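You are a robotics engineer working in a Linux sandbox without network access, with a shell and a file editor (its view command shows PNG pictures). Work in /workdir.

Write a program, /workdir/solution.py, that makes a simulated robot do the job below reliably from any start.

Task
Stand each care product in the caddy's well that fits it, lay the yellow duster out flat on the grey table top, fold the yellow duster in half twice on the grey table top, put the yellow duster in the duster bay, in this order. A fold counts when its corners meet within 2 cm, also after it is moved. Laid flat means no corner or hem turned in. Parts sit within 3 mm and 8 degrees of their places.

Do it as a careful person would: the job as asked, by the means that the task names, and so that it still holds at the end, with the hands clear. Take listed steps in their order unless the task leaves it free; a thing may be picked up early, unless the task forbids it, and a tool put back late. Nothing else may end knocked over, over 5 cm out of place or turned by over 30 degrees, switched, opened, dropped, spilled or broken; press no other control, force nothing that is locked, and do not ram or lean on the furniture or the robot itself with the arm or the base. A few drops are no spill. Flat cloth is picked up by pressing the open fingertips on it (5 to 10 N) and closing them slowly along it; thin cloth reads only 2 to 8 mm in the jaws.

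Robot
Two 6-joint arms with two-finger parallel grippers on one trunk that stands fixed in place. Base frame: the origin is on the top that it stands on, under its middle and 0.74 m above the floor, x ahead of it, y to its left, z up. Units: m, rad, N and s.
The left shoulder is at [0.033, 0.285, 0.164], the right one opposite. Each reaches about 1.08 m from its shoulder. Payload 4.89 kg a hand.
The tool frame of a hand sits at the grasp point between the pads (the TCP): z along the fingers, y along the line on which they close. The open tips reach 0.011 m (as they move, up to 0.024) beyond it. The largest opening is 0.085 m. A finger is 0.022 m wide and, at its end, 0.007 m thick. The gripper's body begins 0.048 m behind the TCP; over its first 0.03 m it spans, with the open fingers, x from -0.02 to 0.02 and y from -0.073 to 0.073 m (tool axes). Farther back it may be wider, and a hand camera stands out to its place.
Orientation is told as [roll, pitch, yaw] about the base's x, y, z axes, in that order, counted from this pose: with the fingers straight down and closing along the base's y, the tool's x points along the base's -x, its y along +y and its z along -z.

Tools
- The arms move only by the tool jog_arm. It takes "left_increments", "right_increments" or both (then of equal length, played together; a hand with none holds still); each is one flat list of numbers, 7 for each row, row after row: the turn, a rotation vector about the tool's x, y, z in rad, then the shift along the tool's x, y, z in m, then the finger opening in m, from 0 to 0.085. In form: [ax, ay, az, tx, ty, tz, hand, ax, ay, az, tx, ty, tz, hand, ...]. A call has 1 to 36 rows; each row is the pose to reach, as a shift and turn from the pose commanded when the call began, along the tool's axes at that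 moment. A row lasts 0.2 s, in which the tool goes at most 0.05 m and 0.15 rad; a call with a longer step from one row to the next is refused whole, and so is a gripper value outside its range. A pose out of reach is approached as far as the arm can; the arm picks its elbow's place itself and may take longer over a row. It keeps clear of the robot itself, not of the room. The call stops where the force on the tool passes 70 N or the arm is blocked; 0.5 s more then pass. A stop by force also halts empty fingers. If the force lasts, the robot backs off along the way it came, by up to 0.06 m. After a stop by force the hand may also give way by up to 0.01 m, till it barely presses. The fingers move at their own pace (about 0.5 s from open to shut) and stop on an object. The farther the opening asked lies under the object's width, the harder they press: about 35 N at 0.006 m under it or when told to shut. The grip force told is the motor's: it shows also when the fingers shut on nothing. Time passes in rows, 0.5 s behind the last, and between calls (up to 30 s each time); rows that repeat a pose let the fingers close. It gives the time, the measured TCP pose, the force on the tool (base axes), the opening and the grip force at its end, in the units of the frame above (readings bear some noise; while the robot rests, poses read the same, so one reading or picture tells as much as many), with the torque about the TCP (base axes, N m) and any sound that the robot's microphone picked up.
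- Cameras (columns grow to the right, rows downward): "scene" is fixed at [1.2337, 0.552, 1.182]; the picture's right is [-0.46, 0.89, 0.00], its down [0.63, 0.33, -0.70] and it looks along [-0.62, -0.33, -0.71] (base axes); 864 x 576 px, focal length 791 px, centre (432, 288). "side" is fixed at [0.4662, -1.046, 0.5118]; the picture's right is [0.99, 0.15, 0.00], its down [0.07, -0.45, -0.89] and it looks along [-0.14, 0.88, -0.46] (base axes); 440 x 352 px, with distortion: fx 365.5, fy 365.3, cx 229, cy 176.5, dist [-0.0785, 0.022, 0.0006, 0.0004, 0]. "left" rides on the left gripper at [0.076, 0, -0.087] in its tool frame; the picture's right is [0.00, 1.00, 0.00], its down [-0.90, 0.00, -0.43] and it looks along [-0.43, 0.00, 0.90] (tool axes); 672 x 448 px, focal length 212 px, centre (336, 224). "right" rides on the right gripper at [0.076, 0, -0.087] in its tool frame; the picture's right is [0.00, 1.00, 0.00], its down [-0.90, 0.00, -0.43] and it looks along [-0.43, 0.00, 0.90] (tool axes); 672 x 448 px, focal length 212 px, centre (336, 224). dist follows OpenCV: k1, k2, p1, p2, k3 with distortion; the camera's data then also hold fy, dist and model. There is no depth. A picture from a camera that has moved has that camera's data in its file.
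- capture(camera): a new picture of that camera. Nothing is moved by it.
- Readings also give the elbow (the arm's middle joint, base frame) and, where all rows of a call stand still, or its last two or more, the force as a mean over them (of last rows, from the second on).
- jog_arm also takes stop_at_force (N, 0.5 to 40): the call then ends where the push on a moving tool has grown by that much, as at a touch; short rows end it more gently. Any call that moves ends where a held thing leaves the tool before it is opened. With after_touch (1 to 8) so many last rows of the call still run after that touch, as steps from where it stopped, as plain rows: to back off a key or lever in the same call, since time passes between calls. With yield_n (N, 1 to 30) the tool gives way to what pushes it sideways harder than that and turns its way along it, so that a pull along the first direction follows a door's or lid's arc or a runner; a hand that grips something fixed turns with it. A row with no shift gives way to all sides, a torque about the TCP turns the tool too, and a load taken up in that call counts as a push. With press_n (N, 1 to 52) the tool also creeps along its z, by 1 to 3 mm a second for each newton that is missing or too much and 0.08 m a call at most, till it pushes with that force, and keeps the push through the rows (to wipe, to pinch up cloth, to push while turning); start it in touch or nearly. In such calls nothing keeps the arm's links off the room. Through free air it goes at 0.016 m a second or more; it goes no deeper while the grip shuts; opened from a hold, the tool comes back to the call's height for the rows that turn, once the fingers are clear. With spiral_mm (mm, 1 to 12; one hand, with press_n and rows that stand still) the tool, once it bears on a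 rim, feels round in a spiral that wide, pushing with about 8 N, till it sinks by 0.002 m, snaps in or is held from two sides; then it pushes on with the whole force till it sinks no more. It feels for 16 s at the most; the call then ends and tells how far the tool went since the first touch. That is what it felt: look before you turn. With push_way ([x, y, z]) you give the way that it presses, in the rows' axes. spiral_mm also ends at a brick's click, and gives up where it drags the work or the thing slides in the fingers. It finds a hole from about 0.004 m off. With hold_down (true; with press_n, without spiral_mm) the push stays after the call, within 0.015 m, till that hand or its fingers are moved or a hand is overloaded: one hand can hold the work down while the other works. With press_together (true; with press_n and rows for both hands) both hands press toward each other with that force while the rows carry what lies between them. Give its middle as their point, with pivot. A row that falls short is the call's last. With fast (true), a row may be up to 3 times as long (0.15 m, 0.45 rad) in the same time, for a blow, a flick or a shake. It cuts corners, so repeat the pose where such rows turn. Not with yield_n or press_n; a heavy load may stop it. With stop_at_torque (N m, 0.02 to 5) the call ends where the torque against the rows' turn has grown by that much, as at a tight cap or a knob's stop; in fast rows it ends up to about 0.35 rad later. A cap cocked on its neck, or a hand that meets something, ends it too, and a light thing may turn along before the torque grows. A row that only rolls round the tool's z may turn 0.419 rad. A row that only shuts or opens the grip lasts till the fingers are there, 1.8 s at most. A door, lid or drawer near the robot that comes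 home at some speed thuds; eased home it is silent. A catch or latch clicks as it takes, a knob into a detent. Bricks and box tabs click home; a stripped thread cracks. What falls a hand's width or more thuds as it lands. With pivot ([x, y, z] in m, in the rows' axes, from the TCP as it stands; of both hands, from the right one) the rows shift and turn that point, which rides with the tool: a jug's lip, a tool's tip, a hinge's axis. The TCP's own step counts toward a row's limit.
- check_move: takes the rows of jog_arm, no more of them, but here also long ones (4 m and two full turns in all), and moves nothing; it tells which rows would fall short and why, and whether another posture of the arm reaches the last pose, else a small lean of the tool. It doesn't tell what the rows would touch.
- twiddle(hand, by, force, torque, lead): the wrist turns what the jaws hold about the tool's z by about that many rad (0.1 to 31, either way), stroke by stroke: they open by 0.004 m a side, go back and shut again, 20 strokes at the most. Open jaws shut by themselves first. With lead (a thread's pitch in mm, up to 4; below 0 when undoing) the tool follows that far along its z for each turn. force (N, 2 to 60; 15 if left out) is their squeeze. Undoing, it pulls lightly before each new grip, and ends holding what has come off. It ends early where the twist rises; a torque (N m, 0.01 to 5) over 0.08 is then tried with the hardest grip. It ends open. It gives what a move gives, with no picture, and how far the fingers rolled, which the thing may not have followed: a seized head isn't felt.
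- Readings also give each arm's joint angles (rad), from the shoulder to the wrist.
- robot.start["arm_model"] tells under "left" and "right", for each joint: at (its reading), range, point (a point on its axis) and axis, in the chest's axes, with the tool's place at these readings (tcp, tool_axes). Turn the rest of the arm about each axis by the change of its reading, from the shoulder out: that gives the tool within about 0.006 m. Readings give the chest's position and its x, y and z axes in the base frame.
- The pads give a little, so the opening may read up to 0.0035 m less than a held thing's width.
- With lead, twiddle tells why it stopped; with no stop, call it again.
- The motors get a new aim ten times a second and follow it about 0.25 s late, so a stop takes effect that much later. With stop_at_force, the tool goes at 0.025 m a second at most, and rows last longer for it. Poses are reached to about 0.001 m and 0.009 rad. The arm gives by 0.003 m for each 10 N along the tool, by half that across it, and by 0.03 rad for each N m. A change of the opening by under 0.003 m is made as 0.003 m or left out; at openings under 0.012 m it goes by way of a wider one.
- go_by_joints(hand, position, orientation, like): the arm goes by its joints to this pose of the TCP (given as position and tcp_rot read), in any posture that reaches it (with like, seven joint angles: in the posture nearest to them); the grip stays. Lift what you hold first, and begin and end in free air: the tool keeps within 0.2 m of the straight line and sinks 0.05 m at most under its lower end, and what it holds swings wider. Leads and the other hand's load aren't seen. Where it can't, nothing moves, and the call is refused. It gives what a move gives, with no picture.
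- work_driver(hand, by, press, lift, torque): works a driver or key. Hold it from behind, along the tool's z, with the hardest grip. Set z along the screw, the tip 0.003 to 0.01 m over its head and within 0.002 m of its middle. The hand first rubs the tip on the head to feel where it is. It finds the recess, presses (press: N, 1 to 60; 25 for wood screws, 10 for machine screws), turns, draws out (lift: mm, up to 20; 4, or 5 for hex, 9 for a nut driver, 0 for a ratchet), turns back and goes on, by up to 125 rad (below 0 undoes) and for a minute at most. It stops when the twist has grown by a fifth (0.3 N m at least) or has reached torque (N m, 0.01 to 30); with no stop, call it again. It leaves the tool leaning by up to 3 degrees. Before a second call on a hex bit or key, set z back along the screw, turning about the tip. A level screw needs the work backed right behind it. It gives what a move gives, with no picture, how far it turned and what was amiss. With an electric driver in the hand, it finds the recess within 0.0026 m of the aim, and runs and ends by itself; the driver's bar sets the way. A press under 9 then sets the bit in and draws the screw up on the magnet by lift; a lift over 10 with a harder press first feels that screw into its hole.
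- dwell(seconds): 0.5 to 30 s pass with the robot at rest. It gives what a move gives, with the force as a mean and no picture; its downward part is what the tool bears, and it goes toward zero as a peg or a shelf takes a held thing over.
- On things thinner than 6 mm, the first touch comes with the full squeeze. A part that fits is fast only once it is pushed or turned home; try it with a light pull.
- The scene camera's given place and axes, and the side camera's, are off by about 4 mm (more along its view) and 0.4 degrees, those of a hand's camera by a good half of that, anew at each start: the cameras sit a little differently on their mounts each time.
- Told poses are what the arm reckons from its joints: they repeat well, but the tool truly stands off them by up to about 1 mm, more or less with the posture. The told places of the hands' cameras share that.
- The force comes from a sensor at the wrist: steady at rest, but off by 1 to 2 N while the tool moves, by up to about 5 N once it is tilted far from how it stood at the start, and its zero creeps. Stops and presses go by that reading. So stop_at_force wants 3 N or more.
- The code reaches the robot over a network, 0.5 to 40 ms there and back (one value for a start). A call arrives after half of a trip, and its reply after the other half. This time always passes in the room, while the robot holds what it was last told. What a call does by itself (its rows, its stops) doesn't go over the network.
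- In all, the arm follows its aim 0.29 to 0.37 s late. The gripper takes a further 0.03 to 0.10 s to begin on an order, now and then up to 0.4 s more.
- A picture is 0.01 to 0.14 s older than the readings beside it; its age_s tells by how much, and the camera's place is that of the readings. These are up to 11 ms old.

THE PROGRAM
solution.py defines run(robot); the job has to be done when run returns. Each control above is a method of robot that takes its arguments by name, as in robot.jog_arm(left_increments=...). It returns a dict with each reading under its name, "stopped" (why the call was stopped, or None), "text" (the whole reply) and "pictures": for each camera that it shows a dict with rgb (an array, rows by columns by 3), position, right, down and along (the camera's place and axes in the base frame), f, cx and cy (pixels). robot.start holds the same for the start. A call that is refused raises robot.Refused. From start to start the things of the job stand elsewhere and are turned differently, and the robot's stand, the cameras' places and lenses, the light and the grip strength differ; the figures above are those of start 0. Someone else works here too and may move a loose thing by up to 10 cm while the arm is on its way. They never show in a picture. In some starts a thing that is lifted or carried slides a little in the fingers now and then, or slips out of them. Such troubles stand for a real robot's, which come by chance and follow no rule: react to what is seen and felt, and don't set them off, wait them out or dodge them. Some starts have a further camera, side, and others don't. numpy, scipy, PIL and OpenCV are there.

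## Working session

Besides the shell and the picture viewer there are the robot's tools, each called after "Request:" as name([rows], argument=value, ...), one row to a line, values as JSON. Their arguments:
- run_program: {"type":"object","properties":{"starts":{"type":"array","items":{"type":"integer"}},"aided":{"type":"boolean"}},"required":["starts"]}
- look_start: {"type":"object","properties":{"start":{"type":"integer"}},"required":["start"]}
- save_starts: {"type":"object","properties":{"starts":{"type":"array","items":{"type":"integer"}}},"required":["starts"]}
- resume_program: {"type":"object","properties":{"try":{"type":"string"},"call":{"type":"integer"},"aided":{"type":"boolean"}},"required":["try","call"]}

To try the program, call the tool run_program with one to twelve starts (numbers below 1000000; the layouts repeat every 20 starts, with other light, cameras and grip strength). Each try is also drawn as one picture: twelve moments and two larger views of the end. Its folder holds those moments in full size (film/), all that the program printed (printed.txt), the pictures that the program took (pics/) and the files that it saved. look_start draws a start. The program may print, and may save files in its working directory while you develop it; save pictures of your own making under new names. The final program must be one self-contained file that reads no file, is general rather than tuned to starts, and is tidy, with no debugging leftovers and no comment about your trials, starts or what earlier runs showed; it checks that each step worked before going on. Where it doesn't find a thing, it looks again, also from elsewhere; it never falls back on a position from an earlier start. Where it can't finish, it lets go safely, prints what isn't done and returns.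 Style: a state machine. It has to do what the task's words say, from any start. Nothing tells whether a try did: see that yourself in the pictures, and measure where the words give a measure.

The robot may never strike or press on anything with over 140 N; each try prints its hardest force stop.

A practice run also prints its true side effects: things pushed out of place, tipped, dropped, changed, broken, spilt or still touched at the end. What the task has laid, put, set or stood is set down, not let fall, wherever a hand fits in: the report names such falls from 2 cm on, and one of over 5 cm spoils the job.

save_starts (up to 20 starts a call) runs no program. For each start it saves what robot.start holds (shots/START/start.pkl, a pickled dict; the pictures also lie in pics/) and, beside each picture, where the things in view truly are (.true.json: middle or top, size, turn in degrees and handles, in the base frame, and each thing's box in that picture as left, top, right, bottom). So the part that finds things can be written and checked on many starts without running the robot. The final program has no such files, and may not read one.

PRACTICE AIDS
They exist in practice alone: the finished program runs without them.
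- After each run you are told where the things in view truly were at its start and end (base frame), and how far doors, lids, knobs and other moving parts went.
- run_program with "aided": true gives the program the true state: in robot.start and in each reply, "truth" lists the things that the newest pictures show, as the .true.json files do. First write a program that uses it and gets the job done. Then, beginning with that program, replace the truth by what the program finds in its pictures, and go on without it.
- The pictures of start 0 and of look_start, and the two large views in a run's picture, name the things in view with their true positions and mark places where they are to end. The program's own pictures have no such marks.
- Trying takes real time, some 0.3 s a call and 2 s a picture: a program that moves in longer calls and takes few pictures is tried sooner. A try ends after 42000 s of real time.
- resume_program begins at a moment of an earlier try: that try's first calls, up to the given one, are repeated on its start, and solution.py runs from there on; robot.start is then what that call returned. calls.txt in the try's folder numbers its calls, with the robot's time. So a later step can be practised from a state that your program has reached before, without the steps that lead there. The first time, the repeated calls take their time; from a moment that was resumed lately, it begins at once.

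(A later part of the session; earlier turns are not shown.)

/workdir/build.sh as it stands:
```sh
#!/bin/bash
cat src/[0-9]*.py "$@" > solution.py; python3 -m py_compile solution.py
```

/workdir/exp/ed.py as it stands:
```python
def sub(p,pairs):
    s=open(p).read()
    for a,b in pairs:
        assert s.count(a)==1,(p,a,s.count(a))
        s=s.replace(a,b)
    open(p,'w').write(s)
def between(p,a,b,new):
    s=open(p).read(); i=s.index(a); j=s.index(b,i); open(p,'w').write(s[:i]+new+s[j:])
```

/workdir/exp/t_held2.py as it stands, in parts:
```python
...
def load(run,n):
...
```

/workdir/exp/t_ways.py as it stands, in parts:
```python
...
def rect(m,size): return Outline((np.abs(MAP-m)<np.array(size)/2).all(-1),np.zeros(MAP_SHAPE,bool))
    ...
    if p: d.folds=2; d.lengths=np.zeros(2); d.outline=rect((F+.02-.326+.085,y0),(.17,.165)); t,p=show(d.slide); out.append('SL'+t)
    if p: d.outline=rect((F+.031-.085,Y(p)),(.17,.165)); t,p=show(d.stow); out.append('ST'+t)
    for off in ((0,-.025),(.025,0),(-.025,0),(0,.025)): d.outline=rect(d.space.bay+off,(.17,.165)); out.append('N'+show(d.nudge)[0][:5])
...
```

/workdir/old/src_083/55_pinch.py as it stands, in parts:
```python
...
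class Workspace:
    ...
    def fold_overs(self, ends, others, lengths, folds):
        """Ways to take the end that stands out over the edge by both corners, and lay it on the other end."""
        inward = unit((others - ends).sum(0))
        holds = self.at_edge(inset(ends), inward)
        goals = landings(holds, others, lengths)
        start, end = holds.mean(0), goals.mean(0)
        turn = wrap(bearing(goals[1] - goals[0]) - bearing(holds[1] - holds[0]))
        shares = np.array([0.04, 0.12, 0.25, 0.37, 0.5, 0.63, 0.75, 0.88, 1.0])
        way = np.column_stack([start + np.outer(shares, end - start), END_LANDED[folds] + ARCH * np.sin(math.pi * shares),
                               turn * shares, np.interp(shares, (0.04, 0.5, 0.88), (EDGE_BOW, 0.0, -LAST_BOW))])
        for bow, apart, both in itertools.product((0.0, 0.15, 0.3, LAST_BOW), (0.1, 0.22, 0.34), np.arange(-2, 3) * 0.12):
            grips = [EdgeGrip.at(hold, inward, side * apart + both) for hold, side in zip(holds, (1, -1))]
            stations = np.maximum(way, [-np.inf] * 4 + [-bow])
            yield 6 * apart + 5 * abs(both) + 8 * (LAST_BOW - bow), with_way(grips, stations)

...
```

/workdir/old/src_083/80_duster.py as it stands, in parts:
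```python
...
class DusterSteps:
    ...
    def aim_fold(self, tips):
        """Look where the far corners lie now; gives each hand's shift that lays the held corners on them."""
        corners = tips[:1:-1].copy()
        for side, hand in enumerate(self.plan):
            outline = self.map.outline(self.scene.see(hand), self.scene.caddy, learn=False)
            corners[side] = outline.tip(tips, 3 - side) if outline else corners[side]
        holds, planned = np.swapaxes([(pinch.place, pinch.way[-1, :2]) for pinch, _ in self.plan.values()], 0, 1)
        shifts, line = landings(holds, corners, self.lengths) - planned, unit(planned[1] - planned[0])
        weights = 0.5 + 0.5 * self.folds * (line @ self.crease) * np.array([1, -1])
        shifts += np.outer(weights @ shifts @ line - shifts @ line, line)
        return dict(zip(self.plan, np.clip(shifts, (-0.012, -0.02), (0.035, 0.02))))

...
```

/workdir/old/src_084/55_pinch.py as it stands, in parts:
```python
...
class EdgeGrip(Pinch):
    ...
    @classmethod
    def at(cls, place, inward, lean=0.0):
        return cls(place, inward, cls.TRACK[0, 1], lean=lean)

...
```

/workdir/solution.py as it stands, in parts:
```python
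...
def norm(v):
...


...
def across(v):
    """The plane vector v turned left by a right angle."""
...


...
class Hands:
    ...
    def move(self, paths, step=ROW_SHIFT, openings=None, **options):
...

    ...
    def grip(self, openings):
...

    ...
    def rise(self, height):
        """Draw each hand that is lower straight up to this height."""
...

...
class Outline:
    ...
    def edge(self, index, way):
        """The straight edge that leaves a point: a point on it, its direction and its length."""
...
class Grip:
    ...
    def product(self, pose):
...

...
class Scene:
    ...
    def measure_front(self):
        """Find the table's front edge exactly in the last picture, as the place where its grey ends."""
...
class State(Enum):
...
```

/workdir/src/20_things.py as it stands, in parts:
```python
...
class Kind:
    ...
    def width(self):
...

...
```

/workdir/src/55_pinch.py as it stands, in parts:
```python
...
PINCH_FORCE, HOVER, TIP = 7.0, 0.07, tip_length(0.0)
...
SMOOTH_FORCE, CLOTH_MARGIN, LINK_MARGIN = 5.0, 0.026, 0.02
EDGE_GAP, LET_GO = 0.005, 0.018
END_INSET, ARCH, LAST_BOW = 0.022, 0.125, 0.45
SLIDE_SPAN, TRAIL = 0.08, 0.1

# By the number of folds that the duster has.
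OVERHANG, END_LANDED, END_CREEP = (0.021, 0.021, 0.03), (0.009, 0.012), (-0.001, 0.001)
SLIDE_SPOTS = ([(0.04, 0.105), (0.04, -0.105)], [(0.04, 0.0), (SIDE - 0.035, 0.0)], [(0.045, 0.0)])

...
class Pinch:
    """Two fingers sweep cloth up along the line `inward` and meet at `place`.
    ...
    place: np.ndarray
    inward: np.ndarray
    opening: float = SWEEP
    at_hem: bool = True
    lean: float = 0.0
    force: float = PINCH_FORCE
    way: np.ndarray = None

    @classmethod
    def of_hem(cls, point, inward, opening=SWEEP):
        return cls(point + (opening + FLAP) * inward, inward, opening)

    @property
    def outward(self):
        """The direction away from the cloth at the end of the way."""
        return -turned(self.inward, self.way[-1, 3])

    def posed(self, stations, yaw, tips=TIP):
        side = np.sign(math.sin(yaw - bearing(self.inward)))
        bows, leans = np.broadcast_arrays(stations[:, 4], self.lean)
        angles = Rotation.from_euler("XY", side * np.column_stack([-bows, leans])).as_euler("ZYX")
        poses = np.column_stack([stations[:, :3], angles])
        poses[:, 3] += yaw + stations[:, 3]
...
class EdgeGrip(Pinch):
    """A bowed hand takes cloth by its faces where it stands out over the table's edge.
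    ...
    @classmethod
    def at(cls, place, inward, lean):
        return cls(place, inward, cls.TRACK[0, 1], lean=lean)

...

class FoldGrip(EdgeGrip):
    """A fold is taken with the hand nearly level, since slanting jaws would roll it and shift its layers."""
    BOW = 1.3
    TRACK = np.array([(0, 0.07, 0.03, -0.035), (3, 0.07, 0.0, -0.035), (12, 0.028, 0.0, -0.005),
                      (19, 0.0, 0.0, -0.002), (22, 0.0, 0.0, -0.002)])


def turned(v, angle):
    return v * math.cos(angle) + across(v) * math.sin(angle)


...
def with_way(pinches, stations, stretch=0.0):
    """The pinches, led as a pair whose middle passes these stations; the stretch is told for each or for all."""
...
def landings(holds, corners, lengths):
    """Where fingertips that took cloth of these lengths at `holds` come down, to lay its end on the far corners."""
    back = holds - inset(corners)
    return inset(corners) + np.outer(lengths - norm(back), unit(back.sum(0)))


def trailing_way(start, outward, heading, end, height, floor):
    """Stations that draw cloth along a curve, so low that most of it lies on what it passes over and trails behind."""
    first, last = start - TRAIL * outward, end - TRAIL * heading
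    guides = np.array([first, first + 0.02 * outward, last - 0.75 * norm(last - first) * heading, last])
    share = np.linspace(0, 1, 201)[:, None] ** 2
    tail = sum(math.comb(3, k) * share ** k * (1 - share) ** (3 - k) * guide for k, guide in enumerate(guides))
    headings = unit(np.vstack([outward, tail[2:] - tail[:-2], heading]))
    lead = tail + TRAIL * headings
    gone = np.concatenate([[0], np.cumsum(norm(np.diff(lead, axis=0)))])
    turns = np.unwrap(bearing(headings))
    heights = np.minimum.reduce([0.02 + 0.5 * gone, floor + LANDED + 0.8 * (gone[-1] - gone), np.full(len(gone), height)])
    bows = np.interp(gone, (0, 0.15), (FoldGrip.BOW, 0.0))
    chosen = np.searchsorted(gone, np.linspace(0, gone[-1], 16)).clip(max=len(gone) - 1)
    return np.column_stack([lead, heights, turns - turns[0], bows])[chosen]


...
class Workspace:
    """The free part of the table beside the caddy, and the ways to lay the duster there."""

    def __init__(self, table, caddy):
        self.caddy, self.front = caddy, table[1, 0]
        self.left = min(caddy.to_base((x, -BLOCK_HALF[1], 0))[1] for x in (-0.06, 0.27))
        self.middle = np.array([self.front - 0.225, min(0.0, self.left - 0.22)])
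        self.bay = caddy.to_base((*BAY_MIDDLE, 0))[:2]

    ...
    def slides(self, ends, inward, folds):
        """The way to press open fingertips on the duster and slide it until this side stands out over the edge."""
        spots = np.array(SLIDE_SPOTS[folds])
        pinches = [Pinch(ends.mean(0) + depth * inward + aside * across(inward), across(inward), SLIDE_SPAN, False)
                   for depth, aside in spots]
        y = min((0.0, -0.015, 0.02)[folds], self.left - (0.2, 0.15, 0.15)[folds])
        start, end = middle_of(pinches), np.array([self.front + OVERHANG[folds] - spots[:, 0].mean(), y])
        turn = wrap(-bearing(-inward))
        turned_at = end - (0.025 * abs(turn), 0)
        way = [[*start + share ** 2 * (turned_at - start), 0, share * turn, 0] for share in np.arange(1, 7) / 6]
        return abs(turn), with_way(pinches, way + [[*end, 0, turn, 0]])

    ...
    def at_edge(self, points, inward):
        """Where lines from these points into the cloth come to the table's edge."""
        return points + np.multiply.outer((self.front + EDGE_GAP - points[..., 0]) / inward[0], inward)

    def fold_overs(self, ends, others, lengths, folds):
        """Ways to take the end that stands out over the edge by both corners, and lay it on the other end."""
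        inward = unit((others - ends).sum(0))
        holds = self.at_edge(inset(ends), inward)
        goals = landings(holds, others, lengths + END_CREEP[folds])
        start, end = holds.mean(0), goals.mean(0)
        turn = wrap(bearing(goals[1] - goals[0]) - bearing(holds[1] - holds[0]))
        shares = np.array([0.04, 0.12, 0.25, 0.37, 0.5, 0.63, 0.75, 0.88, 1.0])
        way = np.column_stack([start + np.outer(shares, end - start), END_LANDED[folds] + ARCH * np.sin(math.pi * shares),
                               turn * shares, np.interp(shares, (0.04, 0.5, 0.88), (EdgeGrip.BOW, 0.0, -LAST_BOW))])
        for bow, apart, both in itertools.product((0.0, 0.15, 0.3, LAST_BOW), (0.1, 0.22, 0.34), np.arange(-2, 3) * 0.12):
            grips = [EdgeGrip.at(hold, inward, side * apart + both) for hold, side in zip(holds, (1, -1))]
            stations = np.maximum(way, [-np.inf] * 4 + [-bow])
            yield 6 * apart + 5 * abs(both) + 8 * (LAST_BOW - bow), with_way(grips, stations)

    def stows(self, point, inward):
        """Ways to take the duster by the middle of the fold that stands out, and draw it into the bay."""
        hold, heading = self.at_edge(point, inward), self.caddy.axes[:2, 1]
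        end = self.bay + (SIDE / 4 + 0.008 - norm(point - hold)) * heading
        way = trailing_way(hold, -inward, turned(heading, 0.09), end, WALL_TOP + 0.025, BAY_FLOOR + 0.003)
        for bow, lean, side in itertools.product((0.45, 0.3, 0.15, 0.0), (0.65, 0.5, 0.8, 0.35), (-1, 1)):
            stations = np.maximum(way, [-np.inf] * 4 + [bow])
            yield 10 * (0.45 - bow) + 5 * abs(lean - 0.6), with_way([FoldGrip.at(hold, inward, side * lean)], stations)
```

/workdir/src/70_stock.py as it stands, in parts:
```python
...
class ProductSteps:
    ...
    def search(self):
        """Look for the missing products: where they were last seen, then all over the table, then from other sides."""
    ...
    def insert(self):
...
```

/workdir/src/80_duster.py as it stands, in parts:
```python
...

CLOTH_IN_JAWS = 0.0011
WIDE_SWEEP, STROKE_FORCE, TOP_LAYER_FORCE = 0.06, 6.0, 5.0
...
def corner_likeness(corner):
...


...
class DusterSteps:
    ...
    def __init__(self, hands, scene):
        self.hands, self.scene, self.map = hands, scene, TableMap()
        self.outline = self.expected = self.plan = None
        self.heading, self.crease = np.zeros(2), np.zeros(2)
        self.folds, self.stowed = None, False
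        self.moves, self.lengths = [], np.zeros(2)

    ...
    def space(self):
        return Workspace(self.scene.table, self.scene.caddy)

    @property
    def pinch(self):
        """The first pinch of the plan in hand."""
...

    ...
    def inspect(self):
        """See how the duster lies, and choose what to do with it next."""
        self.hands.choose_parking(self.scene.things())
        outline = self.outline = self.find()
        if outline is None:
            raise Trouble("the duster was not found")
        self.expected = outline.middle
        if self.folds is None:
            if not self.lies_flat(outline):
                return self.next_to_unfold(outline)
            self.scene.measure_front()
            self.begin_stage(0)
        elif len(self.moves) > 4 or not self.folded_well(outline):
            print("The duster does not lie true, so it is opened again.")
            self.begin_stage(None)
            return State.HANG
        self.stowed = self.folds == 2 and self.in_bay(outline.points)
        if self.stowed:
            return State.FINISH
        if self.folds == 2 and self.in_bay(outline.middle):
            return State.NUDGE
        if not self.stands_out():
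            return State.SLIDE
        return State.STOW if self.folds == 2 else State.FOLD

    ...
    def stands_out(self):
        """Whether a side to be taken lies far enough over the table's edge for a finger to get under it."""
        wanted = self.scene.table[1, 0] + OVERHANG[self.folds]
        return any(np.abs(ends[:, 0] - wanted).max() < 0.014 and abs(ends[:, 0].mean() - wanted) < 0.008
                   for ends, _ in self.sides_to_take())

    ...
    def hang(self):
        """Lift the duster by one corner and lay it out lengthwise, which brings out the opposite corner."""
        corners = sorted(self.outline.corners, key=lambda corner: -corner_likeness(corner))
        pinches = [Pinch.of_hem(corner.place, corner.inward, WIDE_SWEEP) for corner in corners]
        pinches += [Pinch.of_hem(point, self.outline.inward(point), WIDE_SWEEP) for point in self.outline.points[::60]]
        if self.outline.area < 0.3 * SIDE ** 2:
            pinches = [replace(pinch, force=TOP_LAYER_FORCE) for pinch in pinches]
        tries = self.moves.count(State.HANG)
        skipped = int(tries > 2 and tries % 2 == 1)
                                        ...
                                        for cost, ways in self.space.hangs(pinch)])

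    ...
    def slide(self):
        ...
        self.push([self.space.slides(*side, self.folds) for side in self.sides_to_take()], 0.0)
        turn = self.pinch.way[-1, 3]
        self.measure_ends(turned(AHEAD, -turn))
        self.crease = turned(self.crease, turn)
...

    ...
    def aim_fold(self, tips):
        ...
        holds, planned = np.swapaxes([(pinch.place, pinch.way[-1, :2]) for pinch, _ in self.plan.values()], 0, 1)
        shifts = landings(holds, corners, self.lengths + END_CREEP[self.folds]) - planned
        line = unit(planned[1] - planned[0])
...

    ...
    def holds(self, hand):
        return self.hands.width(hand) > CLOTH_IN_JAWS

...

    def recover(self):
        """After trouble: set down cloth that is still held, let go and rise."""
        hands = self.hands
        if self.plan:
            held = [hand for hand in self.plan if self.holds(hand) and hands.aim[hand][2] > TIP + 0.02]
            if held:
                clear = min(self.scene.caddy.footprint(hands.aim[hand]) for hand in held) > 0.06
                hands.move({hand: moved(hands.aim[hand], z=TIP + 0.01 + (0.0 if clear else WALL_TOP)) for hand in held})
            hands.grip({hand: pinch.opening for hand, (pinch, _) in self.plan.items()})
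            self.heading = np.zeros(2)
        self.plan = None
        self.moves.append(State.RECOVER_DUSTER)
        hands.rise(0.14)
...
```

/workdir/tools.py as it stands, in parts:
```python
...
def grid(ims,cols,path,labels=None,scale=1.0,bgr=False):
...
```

```bash
cd /workdir && cat > /tmp/e1.py <<'E'
exec(open('/workdir/exp/ed.py').read())
p='/workdir/src/55_pinch.py'
between(p,'class FoldGrip','def turned(','')
sub(p,[
('''EDGE_GAP, LET_GO = 0.005, 0.018
END_INSET, ARCH, LAST_BOW = 0.022, 0.125, 0.45
''','''OVERHANG, EDGE_GAP, LET_GO = 0.021, 0.005, 0.018
END_INSET, END_CREEP, ARCH, LAST_BOW = 0.022, -0.001, 0.125, 0.45
'''),
('OVERHANG, END_LANDED, END_CREEP = (0.021, 0.021, 0.03), (0.009, 0.012), (-0.001, 0.001)\n','END_LANDED = (0.009, 0.012)\n'),
('(FoldGrip.BOW, 0.0)','(EdgeGrip.BOW, 0.0)'),
('OVERHANG[folds]','OVERHANG'),
('landings(holds, others, lengths + END_CREEP[folds])','landings(holds, others, lengths)'),
('np.outer(lengths - norm(back), unit','np.outer(lengths + END_CREEP - norm(back), unit'),
('''        for bow, lean, side in itertools.product((0.45, 0.3, 0.15, 0.0), (0.65, 0.5, 0.8, 0.35), (-1, 1)):
            stations = np.maximum(way, [-np.inf] * 4 + [bow])
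            yield 10 * (0.45 - bow) + 5 * abs(lean - 0.6), with_way([FoldGrip.at(hold, inward, side * lean)], stations)
''','''        for bow in (0.45, 0.3, 0.15, 0.0):
            yield 10 * (0.45 - bow), with_way([EdgeGrip.at(hold, inward)], np.maximum(way, [-np.inf] * 4 + [bow]))
'''),
('def at(cls, place, inward, lean):','def at(cls, place, inward, lean=0.0):'),
('''    def __init__(self, table, caddy):
        self.caddy, self.front = caddy, table[1, 0]
''','''    def __init__(self, table, caddy, edge_gap):
        self.caddy, self.front, self.edge_gap = caddy, table[1, 0], edge_gap
'''),
('self.front + EDGE_GAP - points','self.front + self.edge_gap - points'),
('''    @property
    def outward(self):''','''    @classmethod
    def of_tip(cls, corner):
        """A pinch across the very tip of a corner, which leaves alone a second corner close behind it."""
        return cls(corner.place + 0.027 * corner.inward, across(corner.inward), 0.044, at_hem=False)

    @property
    def outward(self):'''),
])
p='/workdir/src/80_duster.py'
sub(p,[
('''        return Workspace(self.scene.table, self.scene.caddy)
''','''        """The workspace; after a miss, the fingers pass closer to the table's edge."""
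        misses = min(self.moves.count(State.RECOVER_DUSTER), 2)
        return Workspace(self.scene.table, self.scene.caddy, EDGE_GAP - 0.0015 * misses)
'''),
('''        if outline is None:
            raise Trouble''','''        if outline is None and self.moves[-3:] == [State.RECOVER_DUSTER] * 3:
            return State.FINISH
        if outline is None:
            raise Trouble'''),
('            self.scene.measure_front()\n',''),
('OVERHANG[self.folds]','OVERHANG'),
('self.lengths + END_CREEP[self.folds])','self.lengths)'),
('''        pinches = [Pinch.of_hem(corner.place, corner.inward, WIDE_SWEEP) for corner in corners]
''','''        doubled = self.moves[-1:] == [State.SPREAD]
        pinches = [Pinch.of_tip(corner) if doubled and corner_likeness(corner) > 0.03
                   else Pinch.of_hem(corner.place, corner.inward, WIDE_SWEEP) for corner in corners]
'''),
('''        turn = self.pinch.way[-1, 3]
        self.measure_ends''','''        if not self.folds and not self.lengths.any():
            self.scene.measure_front()
        turn = self.pinch.way[-1, 3]
        self.measure_ends'''),
])
between(p,'    def recover(self):','        self.plan = None\n        self.moves.append(State.RECOVER_DUSTER)','''    def recover(self):
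        """After trouble: take cloth that still hangs in a hand to the end of its way, let go and rise."""
        hands = self.hands
        if self.plan:
            for hand, (_, poses) in self.plan.items():
                if self.holds(hand) and hands.aim[hand][2] > TIP + 0.02:
                    passed = 3 + np.argmin(norm(poses[3:-1, :3] - hands.aim[hand][:3]))
                    hands.move({hand: poses[passed + 1:] for hand, (_, poses) in self.plan.items()}, 0.03)
                    break
            hands.grip({hand: pinch.opening for hand, (pinch, _) in self.plan.items()})
            self.heading = np.zeros(2)
''')
E
python3 /tmp/e1.py && ./build.sh && python3 lint.py solution.py | tail -3 && sed -i 's/F+.031-.085/F+.021-.085/' exp/t_ways.py && python3 exp/t_ways.py 0 1 5 6 11 | cut -c1-300; grep -n "stopped in row\|left the tool" runs/08[34]*/log.txt | cut -c1-260
```

```text
unused globals []
unused methods []
long lines [837, 1244, 1382, 1471, 1598, 1600, 1751, 1775, 1908, 2090, 2417]
0 [0.38 0.  ] SLrl[0,0|0.58,0.00 t0.0 b0.0] F1rl[0.1,-0.1|0.31,0.00 t0.0 b-0.5] SLlr[0,0|0.46,-0.01 t-1.6 b0.0] F2rl[0.22,-0.22|0.31,-0.02 t0.0 b-0.5] SLr[0|0.58,0.02 t0.0 b0.0] STl[0|0.44,0.45 t1.7 b0.5] Nl[0|0 Nl[0|0 Nl[0|0 Nl[0|0
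1 [ 0.38 -0.05] SLrl[0,0|0.58,-0.03 t0.0 b0.0] F1rl[0.1,-0.1|0.31,-0.03 t0.0 b-0.3] SLlr[0,0|0.46,-0.01 t-1.6 b0.0] F2rl[0.22,-0.22|0.31,-0.02 t0.0 b-0.5] SLr[0|0.58,0.02 t0.0 b0.0] STl[0|0.44,0.35 t1.7 b0.5] Nl[0|0 Nl[0|0 Nl[0|0 Nl[0|0
5 [ 0.38 -0.05] SLrl[0,0|0.58,-0.03 t0.0 b0.0] F1rl[0.1,-0.1|0.31,-0.03 t0.0 b-0.3] SLlr[0,0|0.46,-0.01 t-1.6 b0.0] F2rl[0.22,-0.22|0.31,-0.02 t0.0 b-0.5] SLr[0|0.58,0.02 t0.0 b0.0] STl[0|0.44,0.35 t1.7 b0.5] Nl[0|0 Nl[0|0 Nl[0|0 Nl[0|0
6 [ 0.38 -0.1 ] SLrl[0,0|0.58,-0.08 t0.0 b0.0] F1rl[0.1,-0.1|0.31,-0.08 t0.0 b-0.1] SLlr[0,0|0.46,-0.03 t-1.6 b0.0] F2rl[0.34,-0.34|0.31,-0.03 t0.0 b-0.5] SLr[0|0.58,-0.03 t0.0 b0.0] STr[0|0.44,0.30 t1.7 b0.3] Nl[0|0 Nl[0|0 Nl[0|0 Nl[0|0
11 [ 0.33 -0.05] SLrl[0,0|0.53,-0.03 t0.0 b0.0] F1rl[0.1,-0.1|0.26,-0.03 t0.0 b-0.1] SLlr[0,0|0.41,-0.01 t-1.6 b0.0] F2rl[0.22,-0.22|0.26,-0.02 t0.0 b-0.5] SLr[0|0.53,0.02 t0.0 b0.0] STl[0|0.39,0.35 t1.7 b0.5] Nl[0|0 Nl[0|0 Nl[0|0 Nl[0|0
runs/083_start22/log.txt:55:[54.6 c29]   jog 1 {'stop_at_force': 8} stopped in row 1 (right hand): the force on the tool changed by as much as was asked; the commanded pose now lies on the row's line, as far along as the tool got r [0.3034, 0.3307, 0.0529, -0.
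runs/083_start22/log.txt:85:[77.0 c44]   jog 1 {'stop_at_force': 8} stopped in row 1 (right hand): the force on the tool changed by as much as was asked; the commanded pose now lies on the row's line, as far along as the tool got r [0.2577, 0.4077, 0.0636, 0.0
runs/083_start22/log.txt:116:[98.7 c60]   jog 1 {'stop_at_force': 8} stopped in row 1 (right hand): the force on the tool changed by as much as was asked; the commanded pose now lies on the row's line, as far along as the tool got r [0.3131, 0.4048, 0.0676, -0
runs/083_start22/log.txt:149:[128.3 c78]   jog 1 {'stop_at_force': 8} stopped in row 1 (left hand): the force on the tool changed by as much as was asked; the commanded pose now lies on the row's line, as far along as the tool got l [0.2446, 0.3491, 0.0812, -0
runs/083_start22/log.txt:179:[151.6 c93]   jog 1 {'stop_at_force': 8} stopped in row 1 (right hand): the force on the tool changed by as much as was asked; the commanded pose now lies on the row's line, as far along as the tool got r [0.312, 0.2556, 0.0657, 3.
runs/083_start22/log.txt:209:[177.2 c108]   jog 1 {'stop_at_force': 8} stopped in row 1 (left hand): the force on the tool changed by as much as was asked; the commanded pose now lies on the row's line, as far along as the tool got l [0.2505, 0.2494, 0.0838, 0
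runs/083_start22/log.txt:239:[201.3 c123]   jog 1 {'stop_at_force': 8} stopped in row 1 (right hand): the force on the tool changed by as much as was asked; the commanded pose now lies on the row's line, as far along as the tool got r [0.2539, 0.3087, 0.0861, 
runs/083_start22/log.txt:283:[253.5 c148]   jog 10 {'stop_at_force': 4} stopped in row 10 (right hand): the force on the tool changed by as much as was asked; the commanded pose now lies on the row's line, as far along as the tool got l [0.6356, 0.0865, 0.3205
runs/083_start22/log.txt:304:[283.1 c161]   jog 18 {'stop_at_force': 4} stopped in row 7 (right hand): the force on the tool changed by as much as was asked; the commanded pose now lies on the row's line, as far along as the tool got l [0.1026, 0.0873, 0.3213,
runs/083_start22/log.txt:338:[320.2 c180]   jog 3  stopped in row 3 (left hand): the held thing left the tool; the commanded pose is now the measured one l [0.5809, 0.1059, 0.0788, -0.002, -0.005, 0.0] w 0.0803 F [-0.6, -0.4, 0.3] r [0.582, -0.1061, 0.0783, -0
runs/083_start22/log.txt:365:[347.1 c195]   jog 3  stopped in row 3 (right hand): the held thing left the tool; the commanded pose is now the measured one l [0.5811, 0.1053, 0.0797, -0.0, -0.009, 0.0] w 0.0803 F [-0.4, -0.9, 0.1] r [0.5806, -0.105, 0.0781, 0.0
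runs/083_start23/log.txt:60:[60.1 c31]   jog 1 {'stop_at_force': 8} stopped in row 1 (right hand): the force on the tool changed by as much as was asked; the commanded pose now lies on the row's line, as far along as the tool got r [0.3066, 0.3301, 0.052, 0.00
runs/083_start23/log.txt:90:[84.2 c46]   jog 1 {'stop_at_force': 8} stopped in row 1 (right hand): the force on the tool changed by as much as was asked; the commanded pose now lies on the row's line, as far along as the tool got r [0.2577, 0.4077, 0.0637, -0.
runs/083_start23/log.txt:121:[107.6 c62]   jog 1 {'stop_at_force': 8} stopped in row 1 (right hand): the force on the tool changed by as much as was asked; the commanded pose now lies on the row's line, as far along as the tool got r [0.313, 0.4051, 0.0671, 0.
runs/083_start23/log.txt:151:[133.3 c77]   jog 1 {'stop_at_force': 8} stopped in row 1 (right hand): the force on the tool changed by as much as was asked; the commanded pose now lies on the row's line, as far along as the tool got r [0.2469, 0.3497, 0.0791, 2
runs/083_start23/log.txt:181:[156.8 c92]   jog 1 {'stop_at_force': 8} stopped in row 1 (left hand): the force on the tool changed by as much as was asked; the commanded pose now lies on the row's line, as far along as the tool got l [0.3123, 0.2562, 0.0658, 0.
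runs/083_start23/log.txt:211:[179.0 c107]   jog 1 {'stop_at_force': 8} stopped in row 1 (left hand): the force on the tool changed by as much as was asked; the commanded pose now lies on the row's line, as far along as the tool got l [0.2529, 0.2493, 0.0833, 0
runs/083_start23/log.txt:242:[211.2 c123]   jog 1 {'stop_at_force': 8} stopped in row 1 (left hand): the force on the tool changed by as much as was asked; the commanded pose now lies on the row's line, as far along as the tool got l [0.2445, 0.2994, 0.0869, 1
runs/083_start23/log.txt:286:[269.2 c148]   jog 20 {'stop_at_force': 4} stopped in row 13 (right hand): the force on the tool changed by as much as was asked; the commanded pose now lies on the row's line, as far along as the tool got l [0.6371, 0.061, 0.3212,
runs/083_start23/log.txt:292:[281.1 c153]   jog 3  stopped in row 3 (right hand): the held thing left the tool; the commanded pose is now the measured one l [0.2802, 0.0889, 0.0993, -0.094, 0.002, -0.003] w 0.0624 F [0.2, -1.1, -0.4] r [0.2752, -0.2223, 0.0986
runs/083_start23/log.txt:307:[296.6 c161]   jog 14  stopped in row 4 (right hand): the held thing left the tool; the commanded pose is now the measured one l [0.3025, 0.0532, 0.1145, 0.089, -0.002, -0.005] w 0.0027 F [0.2, -0.7, -0.1] r [0.4284, -0.1431, 0.114
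runs/083_start23/log.txt:308:[296.6 c161] PRINT spread: stopped in row 4 (right hand): the held thing left the tool; the commanded pose is now the measured one
runs/083_start23/log.txt:367:[377.6 c198]   jog 9 {'stop_at_force': 4} stopped in row 5 (right hand): the force on the tool changed by as much as was asked; the commanded pose now lies on the row's line, as far along as the tool got l [0.1228, 0.1085, 0.3225, 
runs/083_start23/log.txt:401:[415.8 c217]   jog 3  stopped in row 3 (left hand): the held thing left the tool; the commanded pose is now the measured one l [0.5816, 0.1053, 0.0791, 0.001, 0.0, 0.0] w 0.0804 F [0.0, -0.4, 0.3] r [0.5811, -0.1059, 0.0778, 0.001,
runs/083_start23/log.txt:415:[427.8 c224]   jog 14  stopped in row 8 (left hand): the force on the tool passed its limit at 76 N (the readings are from after the stop); the commanded pose is now the measured one l [0.6031, 0.145, -0.0011, 1.67, 0.071, 0.909] w
runs/083_start23/log.txt:458:[473.5 c248]   jog 3  stopped in row 3 (right hand): the held thing left the tool; the commanded pose is now the measured one l [0.3341, -0.0145, 0.0862, -0.005, -0.01, 0.005] w 0.0801 F [-0.7, -0.7, 0.3] r [0.5806, -0.015, 0.0855,
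runs/083_start23/log.txt:497:[514.7 c270]   jog 3  stopped in row 3 (right hand): the held thing left the tool; the commanded pose is now the measured one r [0.5763, 0.0194, 0.087, 0.007, -0.007, 0.002] w 0.0804 F [0.8, -0.3, -0.4]
runs/083_start24/log.txt:55:[54.0 c29]   jog 1 {'stop_at_force': 8} stopped in row 1 (left hand): the force on the tool changed by as much as was asked; the commanded pose now lies on the row's line, as far along as the tool got l [0.3031, 0.4311, 0.0536, -0.0
runs/083_start24/log.txt:116:[103.6 c60]   jog 1 {'stop_at_force': 8} stopped in row 1 (left hand): the force on the tool changed by as much as was asked; the commanded pose now lies on the row's line, as far along as the tool got l [0.3134, 0.5053, 0.0846, 0.
runs/083_start24/log.txt:117:[107.8 c61]   jog 2 {'press_n': 8, 'spiral_mm': 3, 'push_way': [-0.0008376185320759368, 0.000999999482530936, 0.9999991491977529]} stopped in row 2 (left hand): it sank and bears again, or is held from two sides; the commanded pose
runs/083_start24/log.txt:147:[129.7 c76]   jog 1 {'stop_at_force': 8} stopped in row 1 (left hand): the force on the tool changed by as much as was asked; the commanded pose now lies on the row's line, as far along as the tool got l [0.2473, 0.456, 0.0801, 0.7
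runs/083_start24/log.txt:177:[150.7 c91]   jog 1 {'stop_at_force': 8} stopped in row 1 (left hand): the force on the tool changed by as much as was asked; the commanded pose now lies on the row's line, as far along as the tool got l [0.3116, 0.3568, 0.0659, -0
runs/083_start24/log.txt:228:[184.8 c113]   jog 1 {'stop_at_force': 8} stopped in row 1 (right hand): the force on the tool changed by as much as was asked; the commanded pose now lies on the row's line, as far along as the tool got r [0.2575, 0.3488, 0.0792, 
runs/083_start24/log.txt:259:[210.1 c129]   jog 1 {'stop_at_force': 8} stopped in row 1 (left hand): the force on the tool changed by as much as was asked; the commanded pose now lies on the row's line, as far along as the tool got l [0.2439, 0.4043, 0.0873, 1
runs/083_start24/log.txt:305:[271.0 c156]   jog 13 {'stop_at_force': 4} stopped in row 10 (right hand): the force on the tool changed by as much as was asked; the commanded pose now lies on the row's line, as far along as the tool got l [0.6256, 0.142, 0.3225,
runs/083_start24/log.txt:383:[373.2 c203]   jog 10 {'stop_at_force': 4} stopped in row 5 (right hand): the force on the tool changed by as much as was asked; the commanded pose now lies on the row's line, as far along as the tool got l [0.121, 0.1333, 0.3218, 
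runs/083_start24/log.txt:417:[409.2 c222]   jog 3  stopped in row 3 (left hand): the held thing left the tool; the commanded pose is now the measured one l [0.5808, 0.1067, 0.0789, -0.0, -0.005, -0.002] w 0.0801 F [0.1, 0.1, -0.8] r [0.5798, -0.1068, 0.0775, -
runs/083_start24/log.txt:456:[451.9 c244]   jog 3  stopped in row 3 (left hand): the held thing left the tool; the commanded pose is now the measured one l [0.3356, -0.0148, 0.0725, -0.003, -0.007, -0.002] w 0.0801 F [-0.3, 0.0, -0.5] r [0.5813, -0.0153, 0.071
runs/083_start27/log.txt:55:[54.8 c29]   jog 1 {'stop_at_force': 8} stopped in row 1 (right hand): the force on the tool changed by as much as was asked; the commanded pose now lies on the row's line, as far along as the tool got r [0.3018, 0.3304, 0.0539, -0.
runs/083_start27/log.txt:85:[74.6 c44]   jog 1 {'stop_at_force': 8} stopped in row 1 (right hand): the force on the tool changed by as much as was asked; the commanded pose now lies on the row's line, as far along as the tool got r [0.2582, 0.4071, 0.0638, -0.
runs/083_start27/log.txt:115:[95.9 c59]   jog 1 {'stop_at_force': 8} stopped in row 1 (right hand): the force on the tool changed by as much as was asked; the commanded pose now lies on the row's line, as far along as the tool got r [0.3125, 0.4043, 0.0673, -0
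runs/083_start27/log.txt:145:[119.0 c74]   jog 1 {'stop_at_force': 8} stopped in row 1 (left hand): the force on the tool changed by as much as was asked; the commanded pose now lies on the row's line, as far along as the tool got l [0.2412, 0.3471, 0.0817, 1.
runs/083_start27/log.txt:175:[143.7 c89]   jog 1 {'stop_at_force': 8} stopped in row 1 (right hand): the force on the tool changed by as much as was asked; the commanded pose now lies on the row's line, as far along as the tool got r [0.312, 0.2559, 0.067, 3.1
runs/083_start27/log.txt:205:[171.5 c104]   jog 1 {'stop_at_force': 8} stopped in row 1 (left hand): the force on the tool changed by as much as was asked; the commanded pose now lies on the row's line, as far along as the tool got l [0.248, 0.2495, 0.0834, -0
runs/083_start27/log.txt:235:[196.1 c119]   jog 1 {'stop_at_force': 8} stopped in row 1 (left hand): the force on the tool changed by as much as was asked; the commanded pose now lies on the row's line, as far along as the tool got l [0.2425, 0.3047, 0.0891, -
runs/083_start27/log.txt:299:[261.1 c150]   jog 15 {'stop_at_force': 4} stopped in row 14 (right hand): the force on the tool changed by as much as was asked; the commanded pose now lies on the row's line, as far along as the tool got l [0.6308, 0.0815, 0.32, 
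runs/083_start27/log.txt:320:[290.0 c163]   jog 17 {'stop_at_force': 4} stopped in row 7 (left hand): the force on the tool changed by as much as was asked; the commanded pose now lies on the row's line, as far along as the tool got l [0.1303, 0.0899, 0.3219, 
runs/083_start27/log.txt:341:[318.2 c176]   jog 7 {'stop_at_force': 4} stopped in row 5 (right hand): the force on the tool changed by as much as was asked; the commanded pose now lies on the row's line, as far along as the tool got l [0.632, 0.1163, 0.3223, 1
runs/083_start27/log.txt:427:[409.3 c223]   jog 3  stopped in row 3 (left hand): the held thing left the tool; the commanded pose is now the measured one l [0.3377, -0.0145, 0.0798, 0.002, 0.002, -0.002] w 0.0805 F [0.7, 0.9, 0.5] r [0.5821, -0.0155, 0.0788, -
runs/083_start28/log.txt:55:[54.5 c29]   jog 1 {'stop_at_force': 8} stopped in row 1 (right hand): the force on the tool changed by as much as was asked; the commanded pose now lies on the row's line, as far along as the tool got r [0.3028, 0.3307, 0.0538, -0.
runs/083_start28/log.txt:85:[77.0 c44]   jog 1 {'stop_at_force': 8} stopped in row 1 (right hand): the force on the tool changed by as much as was asked; the commanded pose now lies on the row's line, as far along as the tool got r [0.2581, 0.4069, 0.0645, -0.
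runs/083_start28/log.txt:115:[98.5 c59]   jog 1 {'stop_at_force': 8} stopped in row 1 (right hand): the force on the tool changed by as much as was asked; the commanded pose now lies on the row's line, as far along as the tool got r [0.3127, 0.4046, 0.0672, 0.
runs/083_start28/log.txt:145:[123.9 c74]   jog 1 {'stop_at_force': 8} stopped in row 1 (right hand): the force on the tool changed by as much as was asked; the commanded pose now lies on the row's line, as far along as the tool got r [0.2476, 0.3484, 0.0829, 2
runs/083_start28/log.txt:175:[148.1 c89]   jog 1 {'stop_at_force': 8} stopped in row 1 (left hand): the force on the tool changed by as much as was asked; the commanded pose now lies on the row's line, as far along as the tool got l [0.3115, 0.2562, 0.064, 0.0
< truncated lines 63-267 >
...tool; the commanded pose is now the measured one l [0.5346, 0.073, 0.084, -0.003, 0.014, 0.0] w 0.0803 F [0.4, -0.4, 0.0] r [0.5337, -0.1377, 0.086, 0.014,
runs/084_start51/log.txt:506:[521.5 c276]   jog 3  stopped in row 3 (right hand): the held thing left the tool; the commanded pose is now the measured one l [0.534, -0.0151, 0.079, -0.004, 0.012, 0.002] w 0.079 F [0.7, -0.9, -0.1] r [0.2877, -0.0139, 0.0801, 0
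runs/084_start52/log.txt:55:[54.3 c29]   jog 1 {'stop_at_force': 8} stopped in row 1 (left hand): the force on the tool changed by as much as was asked; the commanded pose now lies on the row's line, as far along as the tool got l [0.3027, 0.43, 0.0534, -0.005
runs/084_start52/log.txt:81:[74.6 c42]   jog 14  stopped in row 8 (right hand): the arm was blocked (arm near the robot's body); the commanded pose is now the measured one l [0.4998, 0.4994, 0.4, -0.005, -0.003, 0.0] w 0.0853 F [-0.2, 0.0, -0.3] r [0.155, -0.3
runs/084_start52/log.txt:120:[109.3 c59]   jog 1 {'stop_at_force': 8} stopped in row 1 (right hand): the force on the tool changed by as much as was asked; the commanded pose now lies on the row's line, as far along as the tool got r [0.2574, 0.5044, 0.0634, -
runs/084_start52/log.txt:151:[133.6 c75]   jog 1 {'stop_at_force': 8} stopped in row 1 (left hand): the force on the tool changed by as much as was asked; the commanded pose now lies on the row's line, as far along as the tool got l [0.3129, 0.5045, 0.0673, 0.
runs/084_start52/log.txt:182:[157.3 c91]   jog 1 {'stop_at_force': 8} stopped in row 1 (left hand): the force on the tool changed by as much as was asked; the commanded pose now lies on the row's line, as far along as the tool got l [0.2453, 0.4494, 0.0809, -0
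runs/084_start52/log.txt:212:[178.7 c106]   jog 1 {'stop_at_force': 8} stopped in row 1 (left hand): the force on the tool changed by as much as was asked; the commanded pose now lies on the row's line, as far along as the tool got l [0.3088, 0.3571, 0.0656, -
runs/084_start52/log.txt:243:[203.4 c122]   jog 1 {'stop_at_force': 8} stopped in row 1 (left hand): the force on the tool changed by as much as was asked; the commanded pose now lies on the row's line, as far along as the tool got l [0.2523, 0.3506, 0.084, -2
runs/084_start52/log.txt:273:[227.7 c137]   jog 1 {'stop_at_force': 8} stopped in row 1 (right hand): the force on the tool changed by as much as was asked; the commanded pose now lies on the row's line, as far along as the tool got r [0.246, 0.4031, 0.0866, 2
runs/084_start52/log.txt:338:[318.6 c176]   jog 23 {'stop_at_force': 4} stopped in row 15 (right hand): the force on the tool changed by as much as was asked; the commanded pose now lies on the row's line, as far along as the tool got l [0.6424, 0.1262, 0.3206
runs/084_start52/log.txt:381:[378.4 c204]   jog 10 {'stop_at_force': 4} stopped in row 10 (right hand): the force on the tool changed by as much as was asked; the commanded pose now lies on the row's line, as far along as the tool got l [0.6252, 0.151, 0.3213,
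runs/084_start52/log.txt:402:[406.0 c217]   jog 3 {'stop_at_force': 4} stopped in row 3 (left hand): the force on the tool changed by as much as was asked; the commanded pose now lies on the row's line, as far along as the tool got l [0.1117, 0.1536, 0.3212, 1
runs/084_start52/log.txt:450:[455.5 c243]   jog 3  stopped in row 3 (left hand): the held thing left the tool; the commanded pose is now the measured one l [0.5835, 0.1053, 0.085, -0.005, -0.003, 0.002] w 0.0803 F [0.2, -0.4, -0.5] r [0.5839, -0.1065, 0.0853, 
runs/084_start52/log.txt:564:[576.0 c304]   jog 13 {'stop_at_force': 4} stopped in row 12 (right hand): the force on the tool changed by as much as was asked; the commanded pose now lies on the row's line, as far along as the tool got l [0.6421, 0.144, 0.3224,
runs/084_start52/log.txt:585:[604.8 c317]   jog 11 {'stop_at_force': 4} stopped in row 5 (right hand): the force on the tool changed by as much as was asked; the commanded pose now lies on the row's line, as far along as the tool got l [0.1028, 0.1349, 0.3206,
runs/084_start52/log.txt:666:[696.5 c362]   jog 3  stopped in row 3 (right hand): the held thing left the tool; the commanded pose is now the measured one l [0.5819, 0.1045, 0.0851, -0.002, -0.007, 0.002] w 0.0799 F [0.4, -0.2, -0.5] r [0.5826, -0.105, 0.0852,
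runs/084_start52/log.txt:705:[740.1 c384]   jog 3  stopped in row 3 (left hand): the held thing left the tool; the commanded pose is now the measured one l [0.5831, -0.0152, 0.0786, -0.0, -0.005, 0.004] w 0.0799 F [0.7, -0.3, -0.2] r [0.339, -0.0165, 0.0792, 0
runs/084_start52/log.txt:744:[778.7 c406]   jog 3  stopped in row 3 (right hand): the held thing left the tool; the commanded pose is now the measured one r [0.5878, 0.0196, 0.0866, 0.003, -0.012, 0.0] w 0.0803 F [0.9, 0.1, -1.0]
runs/084_start54/log.txt:55:[53.6 c29]   jog 1 {'stop_at_force': 8} stopped in row 1 (left hand): the force on the tool changed by as much as was asked; the commanded pose now lies on the row's line, as far along as the tool got l [0.3048, 0.4302, 0.0535, -0.0
runs/084_start54/log.txt:85:[79.4 c44]   jog 1 {'stop_at_force': 8} stopped in row 1 (left hand): the force on the tool changed by as much as was asked; the commanded pose now lies on the row's line, as far along as the tool got l [0.2559, 0.5068, 0.0661, 0.00
runs/084_start54/log.txt:116:[102.6 c60]   jog 1 {'stop_at_force': 8} stopped in row 1 (right hand): the force on the tool changed by as much as was asked; the commanded pose now lies on the row's line, as far along as the tool got r [0.3129, 0.4992, 0.0676, 1
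runs/084_start54/log.txt:147:[126.2 c76]   jog 1 {'stop_at_force': 8} stopped in row 1 (right hand): the force on the tool changed by as much as was asked; the commanded pose now lies on the row's line, as far along as the tool got r [0.247, 0.4472, 0.08, -0.5
runs/084_start54/log.txt:178:[149.3 c92]   jog 1 {'stop_at_force': 8} stopped in row 1 (right hand): the force on the tool changed by as much as was asked; the commanded pose now lies on the row's line, as far along as the tool got r [0.3118, 0.3557, 0.065, -0
runs/084_start54/log.txt:209:[175.3 c108]   jog 1 {'stop_at_force': 8} stopped in row 1 (left hand): the force on the tool changed by as much as was asked; the commanded pose now lies on the row's line, as far along as the tool got l [0.251, 0.3483, 0.0826, -2
runs/084_start54/log.txt:240:[200.2 c124]   jog 1 {'stop_at_force': 8} stopped in row 1 (right hand): the force on the tool changed by as much as was asked; the commanded pose now lies on the row's line, as far along as the tool got r [0.2451, 0.4029, 0.0876, 
runs/084_start54/log.txt:286:[263.4 c151]   jog 14 {'stop_at_force': 4} stopped in row 14 (right hand): the force on the tool changed by as much as was asked; the commanded pose now lies on the row's line, as far along as the tool got l [0.646, 0.1495, 0.3214,
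runs/084_start54/log.txt:307:[292.0 c164]   jog 23 {'stop_at_force': 4} stopped in row 6 (right hand): the force on the tool changed by as much as was asked; the commanded pose now lies on the row's line, as far along as the tool got l [0.1381, 0.0961, 0.3222,
runs/084_start54/log.txt:328:[321.3 c177]   jog 17 {'stop_at_force': 4} stopped in row 4 (right hand): the force on the tool changed by as much as was asked; the commanded pose now lies on the row's line, as far along as the tool got l [0.1091, 0.111, 0.3215, 
runs/084_start54/log.txt:368:[383.6 c202]   jog 25 {'stop_at_force': 4} stopped in row 8 (left hand): the force on the tool changed by as much as was asked; the commanded pose now lies on the row's line, as far along as the tool got l [0.6423, 0.0998, 0.3208, 
runs/084_start54/log.txt:389:[412.6 c215]   jog 19 {'stop_at_force': 4} stopped in row 6 (left hand): the force on the tool changed by as much as was asked; the commanded pose now lies on the row's line, as far along as the tool got l [0.1304, 0.1123, 0.322, -
runs/084_start54/log.txt:429:[477.5 c240]   jog 30 {'stop_at_force': 4} stopped in row 4 (right hand): the force on the tool changed by as much as was asked; the commanded pose now lies on the row's line, as far along as the tool got l [0.6494, 0.0717, 0.3222,
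runs/084_start54/log.txt:450:[508.1 c253]   jog 13 {'stop_at_force': 4} stopped in row 13 (left hand): the force on the tool changed by as much as was asked; the commanded pose now lies on the row's line, as far along as the tool got l [0.1073, 0.149, 0.3226, 
runs/084_start54/log.txt:510:[599.1 c291]   jog 17 {'stop_at_force': 4} stopped in row 5 (left hand): the force on the tool changed by as much as was asked; the commanded pose now lies on the row's line, as far along as the tool got l [0.1187, 0.1126, 0.3228, 
runs/084_start54/log.txt:531:[631.1 c304]   jog 25 {'stop_at_force': 4} stopped in row 4 (left hand): the force on the tool changed by as much as was asked; the commanded pose now lies on the row's line, as far along as the tool got l [0.0979, 0.0847, 0.3215, 
runs/084_start54/log.txt:590:[726.3 c341]   jog 14 {'stop_at_force': 4} stopped in row 8 (right hand): the force on the tool changed by as much as was asked; the commanded pose now lies on the row's line, as far along as the tool got l [0.6188, 0.1302, 0.3214,
runs/084_start54/log.txt:611:[754.3 c354]   jog 22 {'stop_at_force': 4} stopped in row 4 (right hand): the force on the tool changed by as much as was asked; the commanded pose now lies on the row's line, as far along as the tool got l [0.1032, 0.0979, 0.321, 
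runs/084_start55/log.txt:102:[105.9 c47]   jog 1 {'stop_at_force': 8} stopped in row 1 (right hand): the force on the tool changed by as much as was asked; the commanded pose now lies on the row's line, as far along as the tool got r [0.3025, 0.3305, 0.059, -0
runs/084_start55/log.txt:132:[128.2 c62]   jog 1 {'stop_at_force': 8} stopped in row 1 (right hand): the force on the tool changed by as much as was asked; the commanded pose now lies on the row's line, as far along as the tool got r [0.2588, 0.4079, 0.0644, -
runs/084_start55/log.txt:163:[150.9 c78]   jog 1 {'stop_at_force': 8} stopped in row 1 (right hand): the force on the tool changed by as much as was asked; the commanded pose now lies on the row's line, as far along as the tool got r [0.3147, 0.4044, 0.0739, -
runs/084_start55/log.txt:214:[196.0 c104]   jog 2  stopped in row 2 (right hand): the held thing left the tool; the commanded pose is now the measured one r [0.2646, -0.2725, 0.1395, 0.002, -0.002, 0.0] w 0.0255 F [-0.6, -0.1, -0.4]
runs/084_start55/log.txt:215:[196.0 c104] PRINT carry: stopped in row 2 (right hand): the held thing left the tool; the commanded pose is now the measured one
runs/084_start55/log.txt:245:[216.1 c117]   jog 1 {'stop_at_force': 5} stopped in row 1 (right hand): the force on the tool changed by as much as was asked; the commanded pose now lies on the row's line, as far along as the tool got r [0.3903, -0.2182, 0.059, 
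runs/084_start55/log.txt:264:[231.6 c127]   jog 11  stopped in row 3 (left hand): the held thing left the tool; the commanded pose is now the measured one l [0.379, -0.1055, 0.1487, -0.0, 0.001, -0.005] w 0.0255 F [0.3, -0.2, -0.3]
runs/084_start55/log.txt:265:[231.6 c127] PRINT carry: stopped in row 3 (left hand): the held thing left the tool; the commanded pose is now the measured one
runs/084_start55/log.txt:310:[265.4 c144]   jog 1 {'stop_at_force': 5} stopped in row 1 (right hand): the force on the tool changed by as much as was asked; the commanded pose now lies on the row's line, as far along as the tool got r [0.3904, -0.219, 0.0584, 
runs/084_start55/log.txt:340:[288.2 c160]   jog 1 {'stop_at_force': 8} stopped in row 1 (left hand): the force on the tool changed by as much as was asked; the commanded pose now lies on the row's line, as far along as the tool got l [0.312, 0.256, 0.0669, -0.
runs/084_start55/log.txt:370:[309.7 c175]   jog 1 {'stop_at_force': 8} stopped in row 1 (left hand): the force on the tool changed by as much as was asked; the commanded pose now lies on the row's line, as far along as the tool got l [0.2513, 0.2492, 0.0865, 0
runs/084_start55/log.txt:400:[331.4 c190]   jog 1 {'stop_at_force': 8} stopped in row 1 (right hand): the force on the tool changed by as much as was asked; the commanded pose now lies on the row's line, as far along as the tool got r [0.2538, 0.3076, 0.0846, 
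runs/084_start55/log.txt:444:[389.2 c215]   jog 14 {'stop_at_force': 4} stopped in row 9 (left hand): the force on the tool changed by as much as was asked; the commanded pose now lies on the row's line, as far along as the tool got l [0.1072, 0.0721, 0.3199, 
runs/084_start55/log.txt:465:[417.5 c228]   jog 21 {'stop_at_force': 4} stopped in row 9 (right hand): the force on the tool changed by as much as was asked; the commanded pose now lies on the row's line, as far along as the tool got l [0.6235, 0.085, 0.3218, 
runs/084_start55/log.txt:486:[448.0 c241]   jog 16 {'stop_at_force': 4} stopped in row 10 (left hand): the force on the tool changed by as much as was asked; the commanded pose now lies on the row's line, as far along as the tool got l [0.6663, 0.0996, 0.3216,
runs/084_start55/log.txt:526:[505.6 c266]   jog 19 {'stop_at_force': 4} stopped in row 7 (right hand): the force on the tool changed by as much as was asked; the commanded pose now lies on the row's line, as far along as the tool got l [0.642, 0.051, 0.3178, 0
runs/084_start55/log.txt:566:[562.9 c291]   jog 13 {'stop_at_force': 4} stopped in row 13 (right hand): the force on the tool changed by as much as was asked; the commanded pose now lies on the row's line, as far along as the tool got l [0.1004, 0.0862, 0.3213
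runs/084_start55/log.txt:587:[590.5 c304]   jog 22 {'stop_at_force': 4} stopped in row 5 (right hand): the force on the tool changed by as much as was asked; the commanded pose now lies on the row's line, as far along as the tool got l [0.629, 0.0711, 0.3219, 
runs/084_start55/log.txt:645:[665.4 c338]   jog 20 {'stop_at_force': 4} stopped in row 9 (right hand): the force on the tool changed by as much as was asked; the commanded pose now lies on the row's line, as far along as the tool got l [0.6312, 0.0519, 0.3203,
runs/084_start55/log.txt:666:[694.3 c351]   jog 23 {'stop_at_force': 4} stopped in row 4 (left hand): the force on the tool changed by as much as was asked; the commanded pose now lies on the row's line, as far along as the tool got l [0.1181, 0.0664, 0.3204, 
runs/084_start55/log.txt:687:[722.8 c364]   jog 16 {'stop_at_force': 4} stopped in row 4 (right hand): the force on the tool changed by as much as was asked; the commanded pose now lies on the row's line, as far along as the tool got l [0.6179, 0.0841, 0.3218,
```

```bash
cd /workdir && python3 - <<'E'
exec(open('/workdir/exp/ed.py').read())
sub('/workdir/src/80_duster.py',[('return self.hands.width(hand) > CLOTH_IN_JAWS','return CLOTH_IN_JAWS[0] < self.hands.width(hand) < CLOTH_IN_JAWS[1]'),('CLOTH_IN_JAWS = 0.0011','CLOTH_IN_JAWS = (0.0011, 0.02)')])
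E
cat > exp/t_step.py <<'E'
import sys,glob,re,pickle,cv2,numpy as np
sys.path.insert(0,'/workdir'); import tools
def cases(pats):
    for run in sorted(r for p in pats for r in glob.glob('runs/'+p+'_start*')):
        last=None
        for l in open(run+'/log.txt'):
            m=re.search(r'cap (\d+) \w+ inspect',l)
            if m: cap=int(m[1])
            if ' STATE ' in l and l.split()[-1]!='INSPECT': last=l.split()[-1]
            if 'FOLDED? 2' in l and last=='STOW':
                c=pickle.load(open(glob.glob(run+'/cap_%03d_*'%cap)[0],'rb')); c['rgb']=cv2.imdecode(c['png'],1)[:,:,::-1].copy()
                yield run[5:].replace('start','')+'#%d'%cap,int(re.search(r'gap (\d+)',l)[1]),c
if __name__=='__main__':
    ims=[];lab=[]
    for n,g,c in cases(sys.argv[1:]):
        d=c['truth']['yellow duster']; m=d['centre']; x0,y0=m[0]-.11,m[1]-.12; res=.0007
        T=tools.rect(c,x0,x0+.22,y0,y0+.22,.012,res); 
        G=T[...,:2].mean(-1); lo=np.median(G[100:200,100:200]); T=np.clip((T.astype(float)/lo-.6)*480,0,255).astype('u1')
        for p in d['own_corners']: cv2.circle(T,(int((p[1]-y0)/res),int((p[0]-x0)/res)),2,(0,0,255),-1)
        ims.append(T); lab.append('%s g%d'%(n,g))
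    tools.grid(ims,6,'v/g.png',lab)
E
python3 exp/t_step.py 083 084
```

```text
(no output)
```

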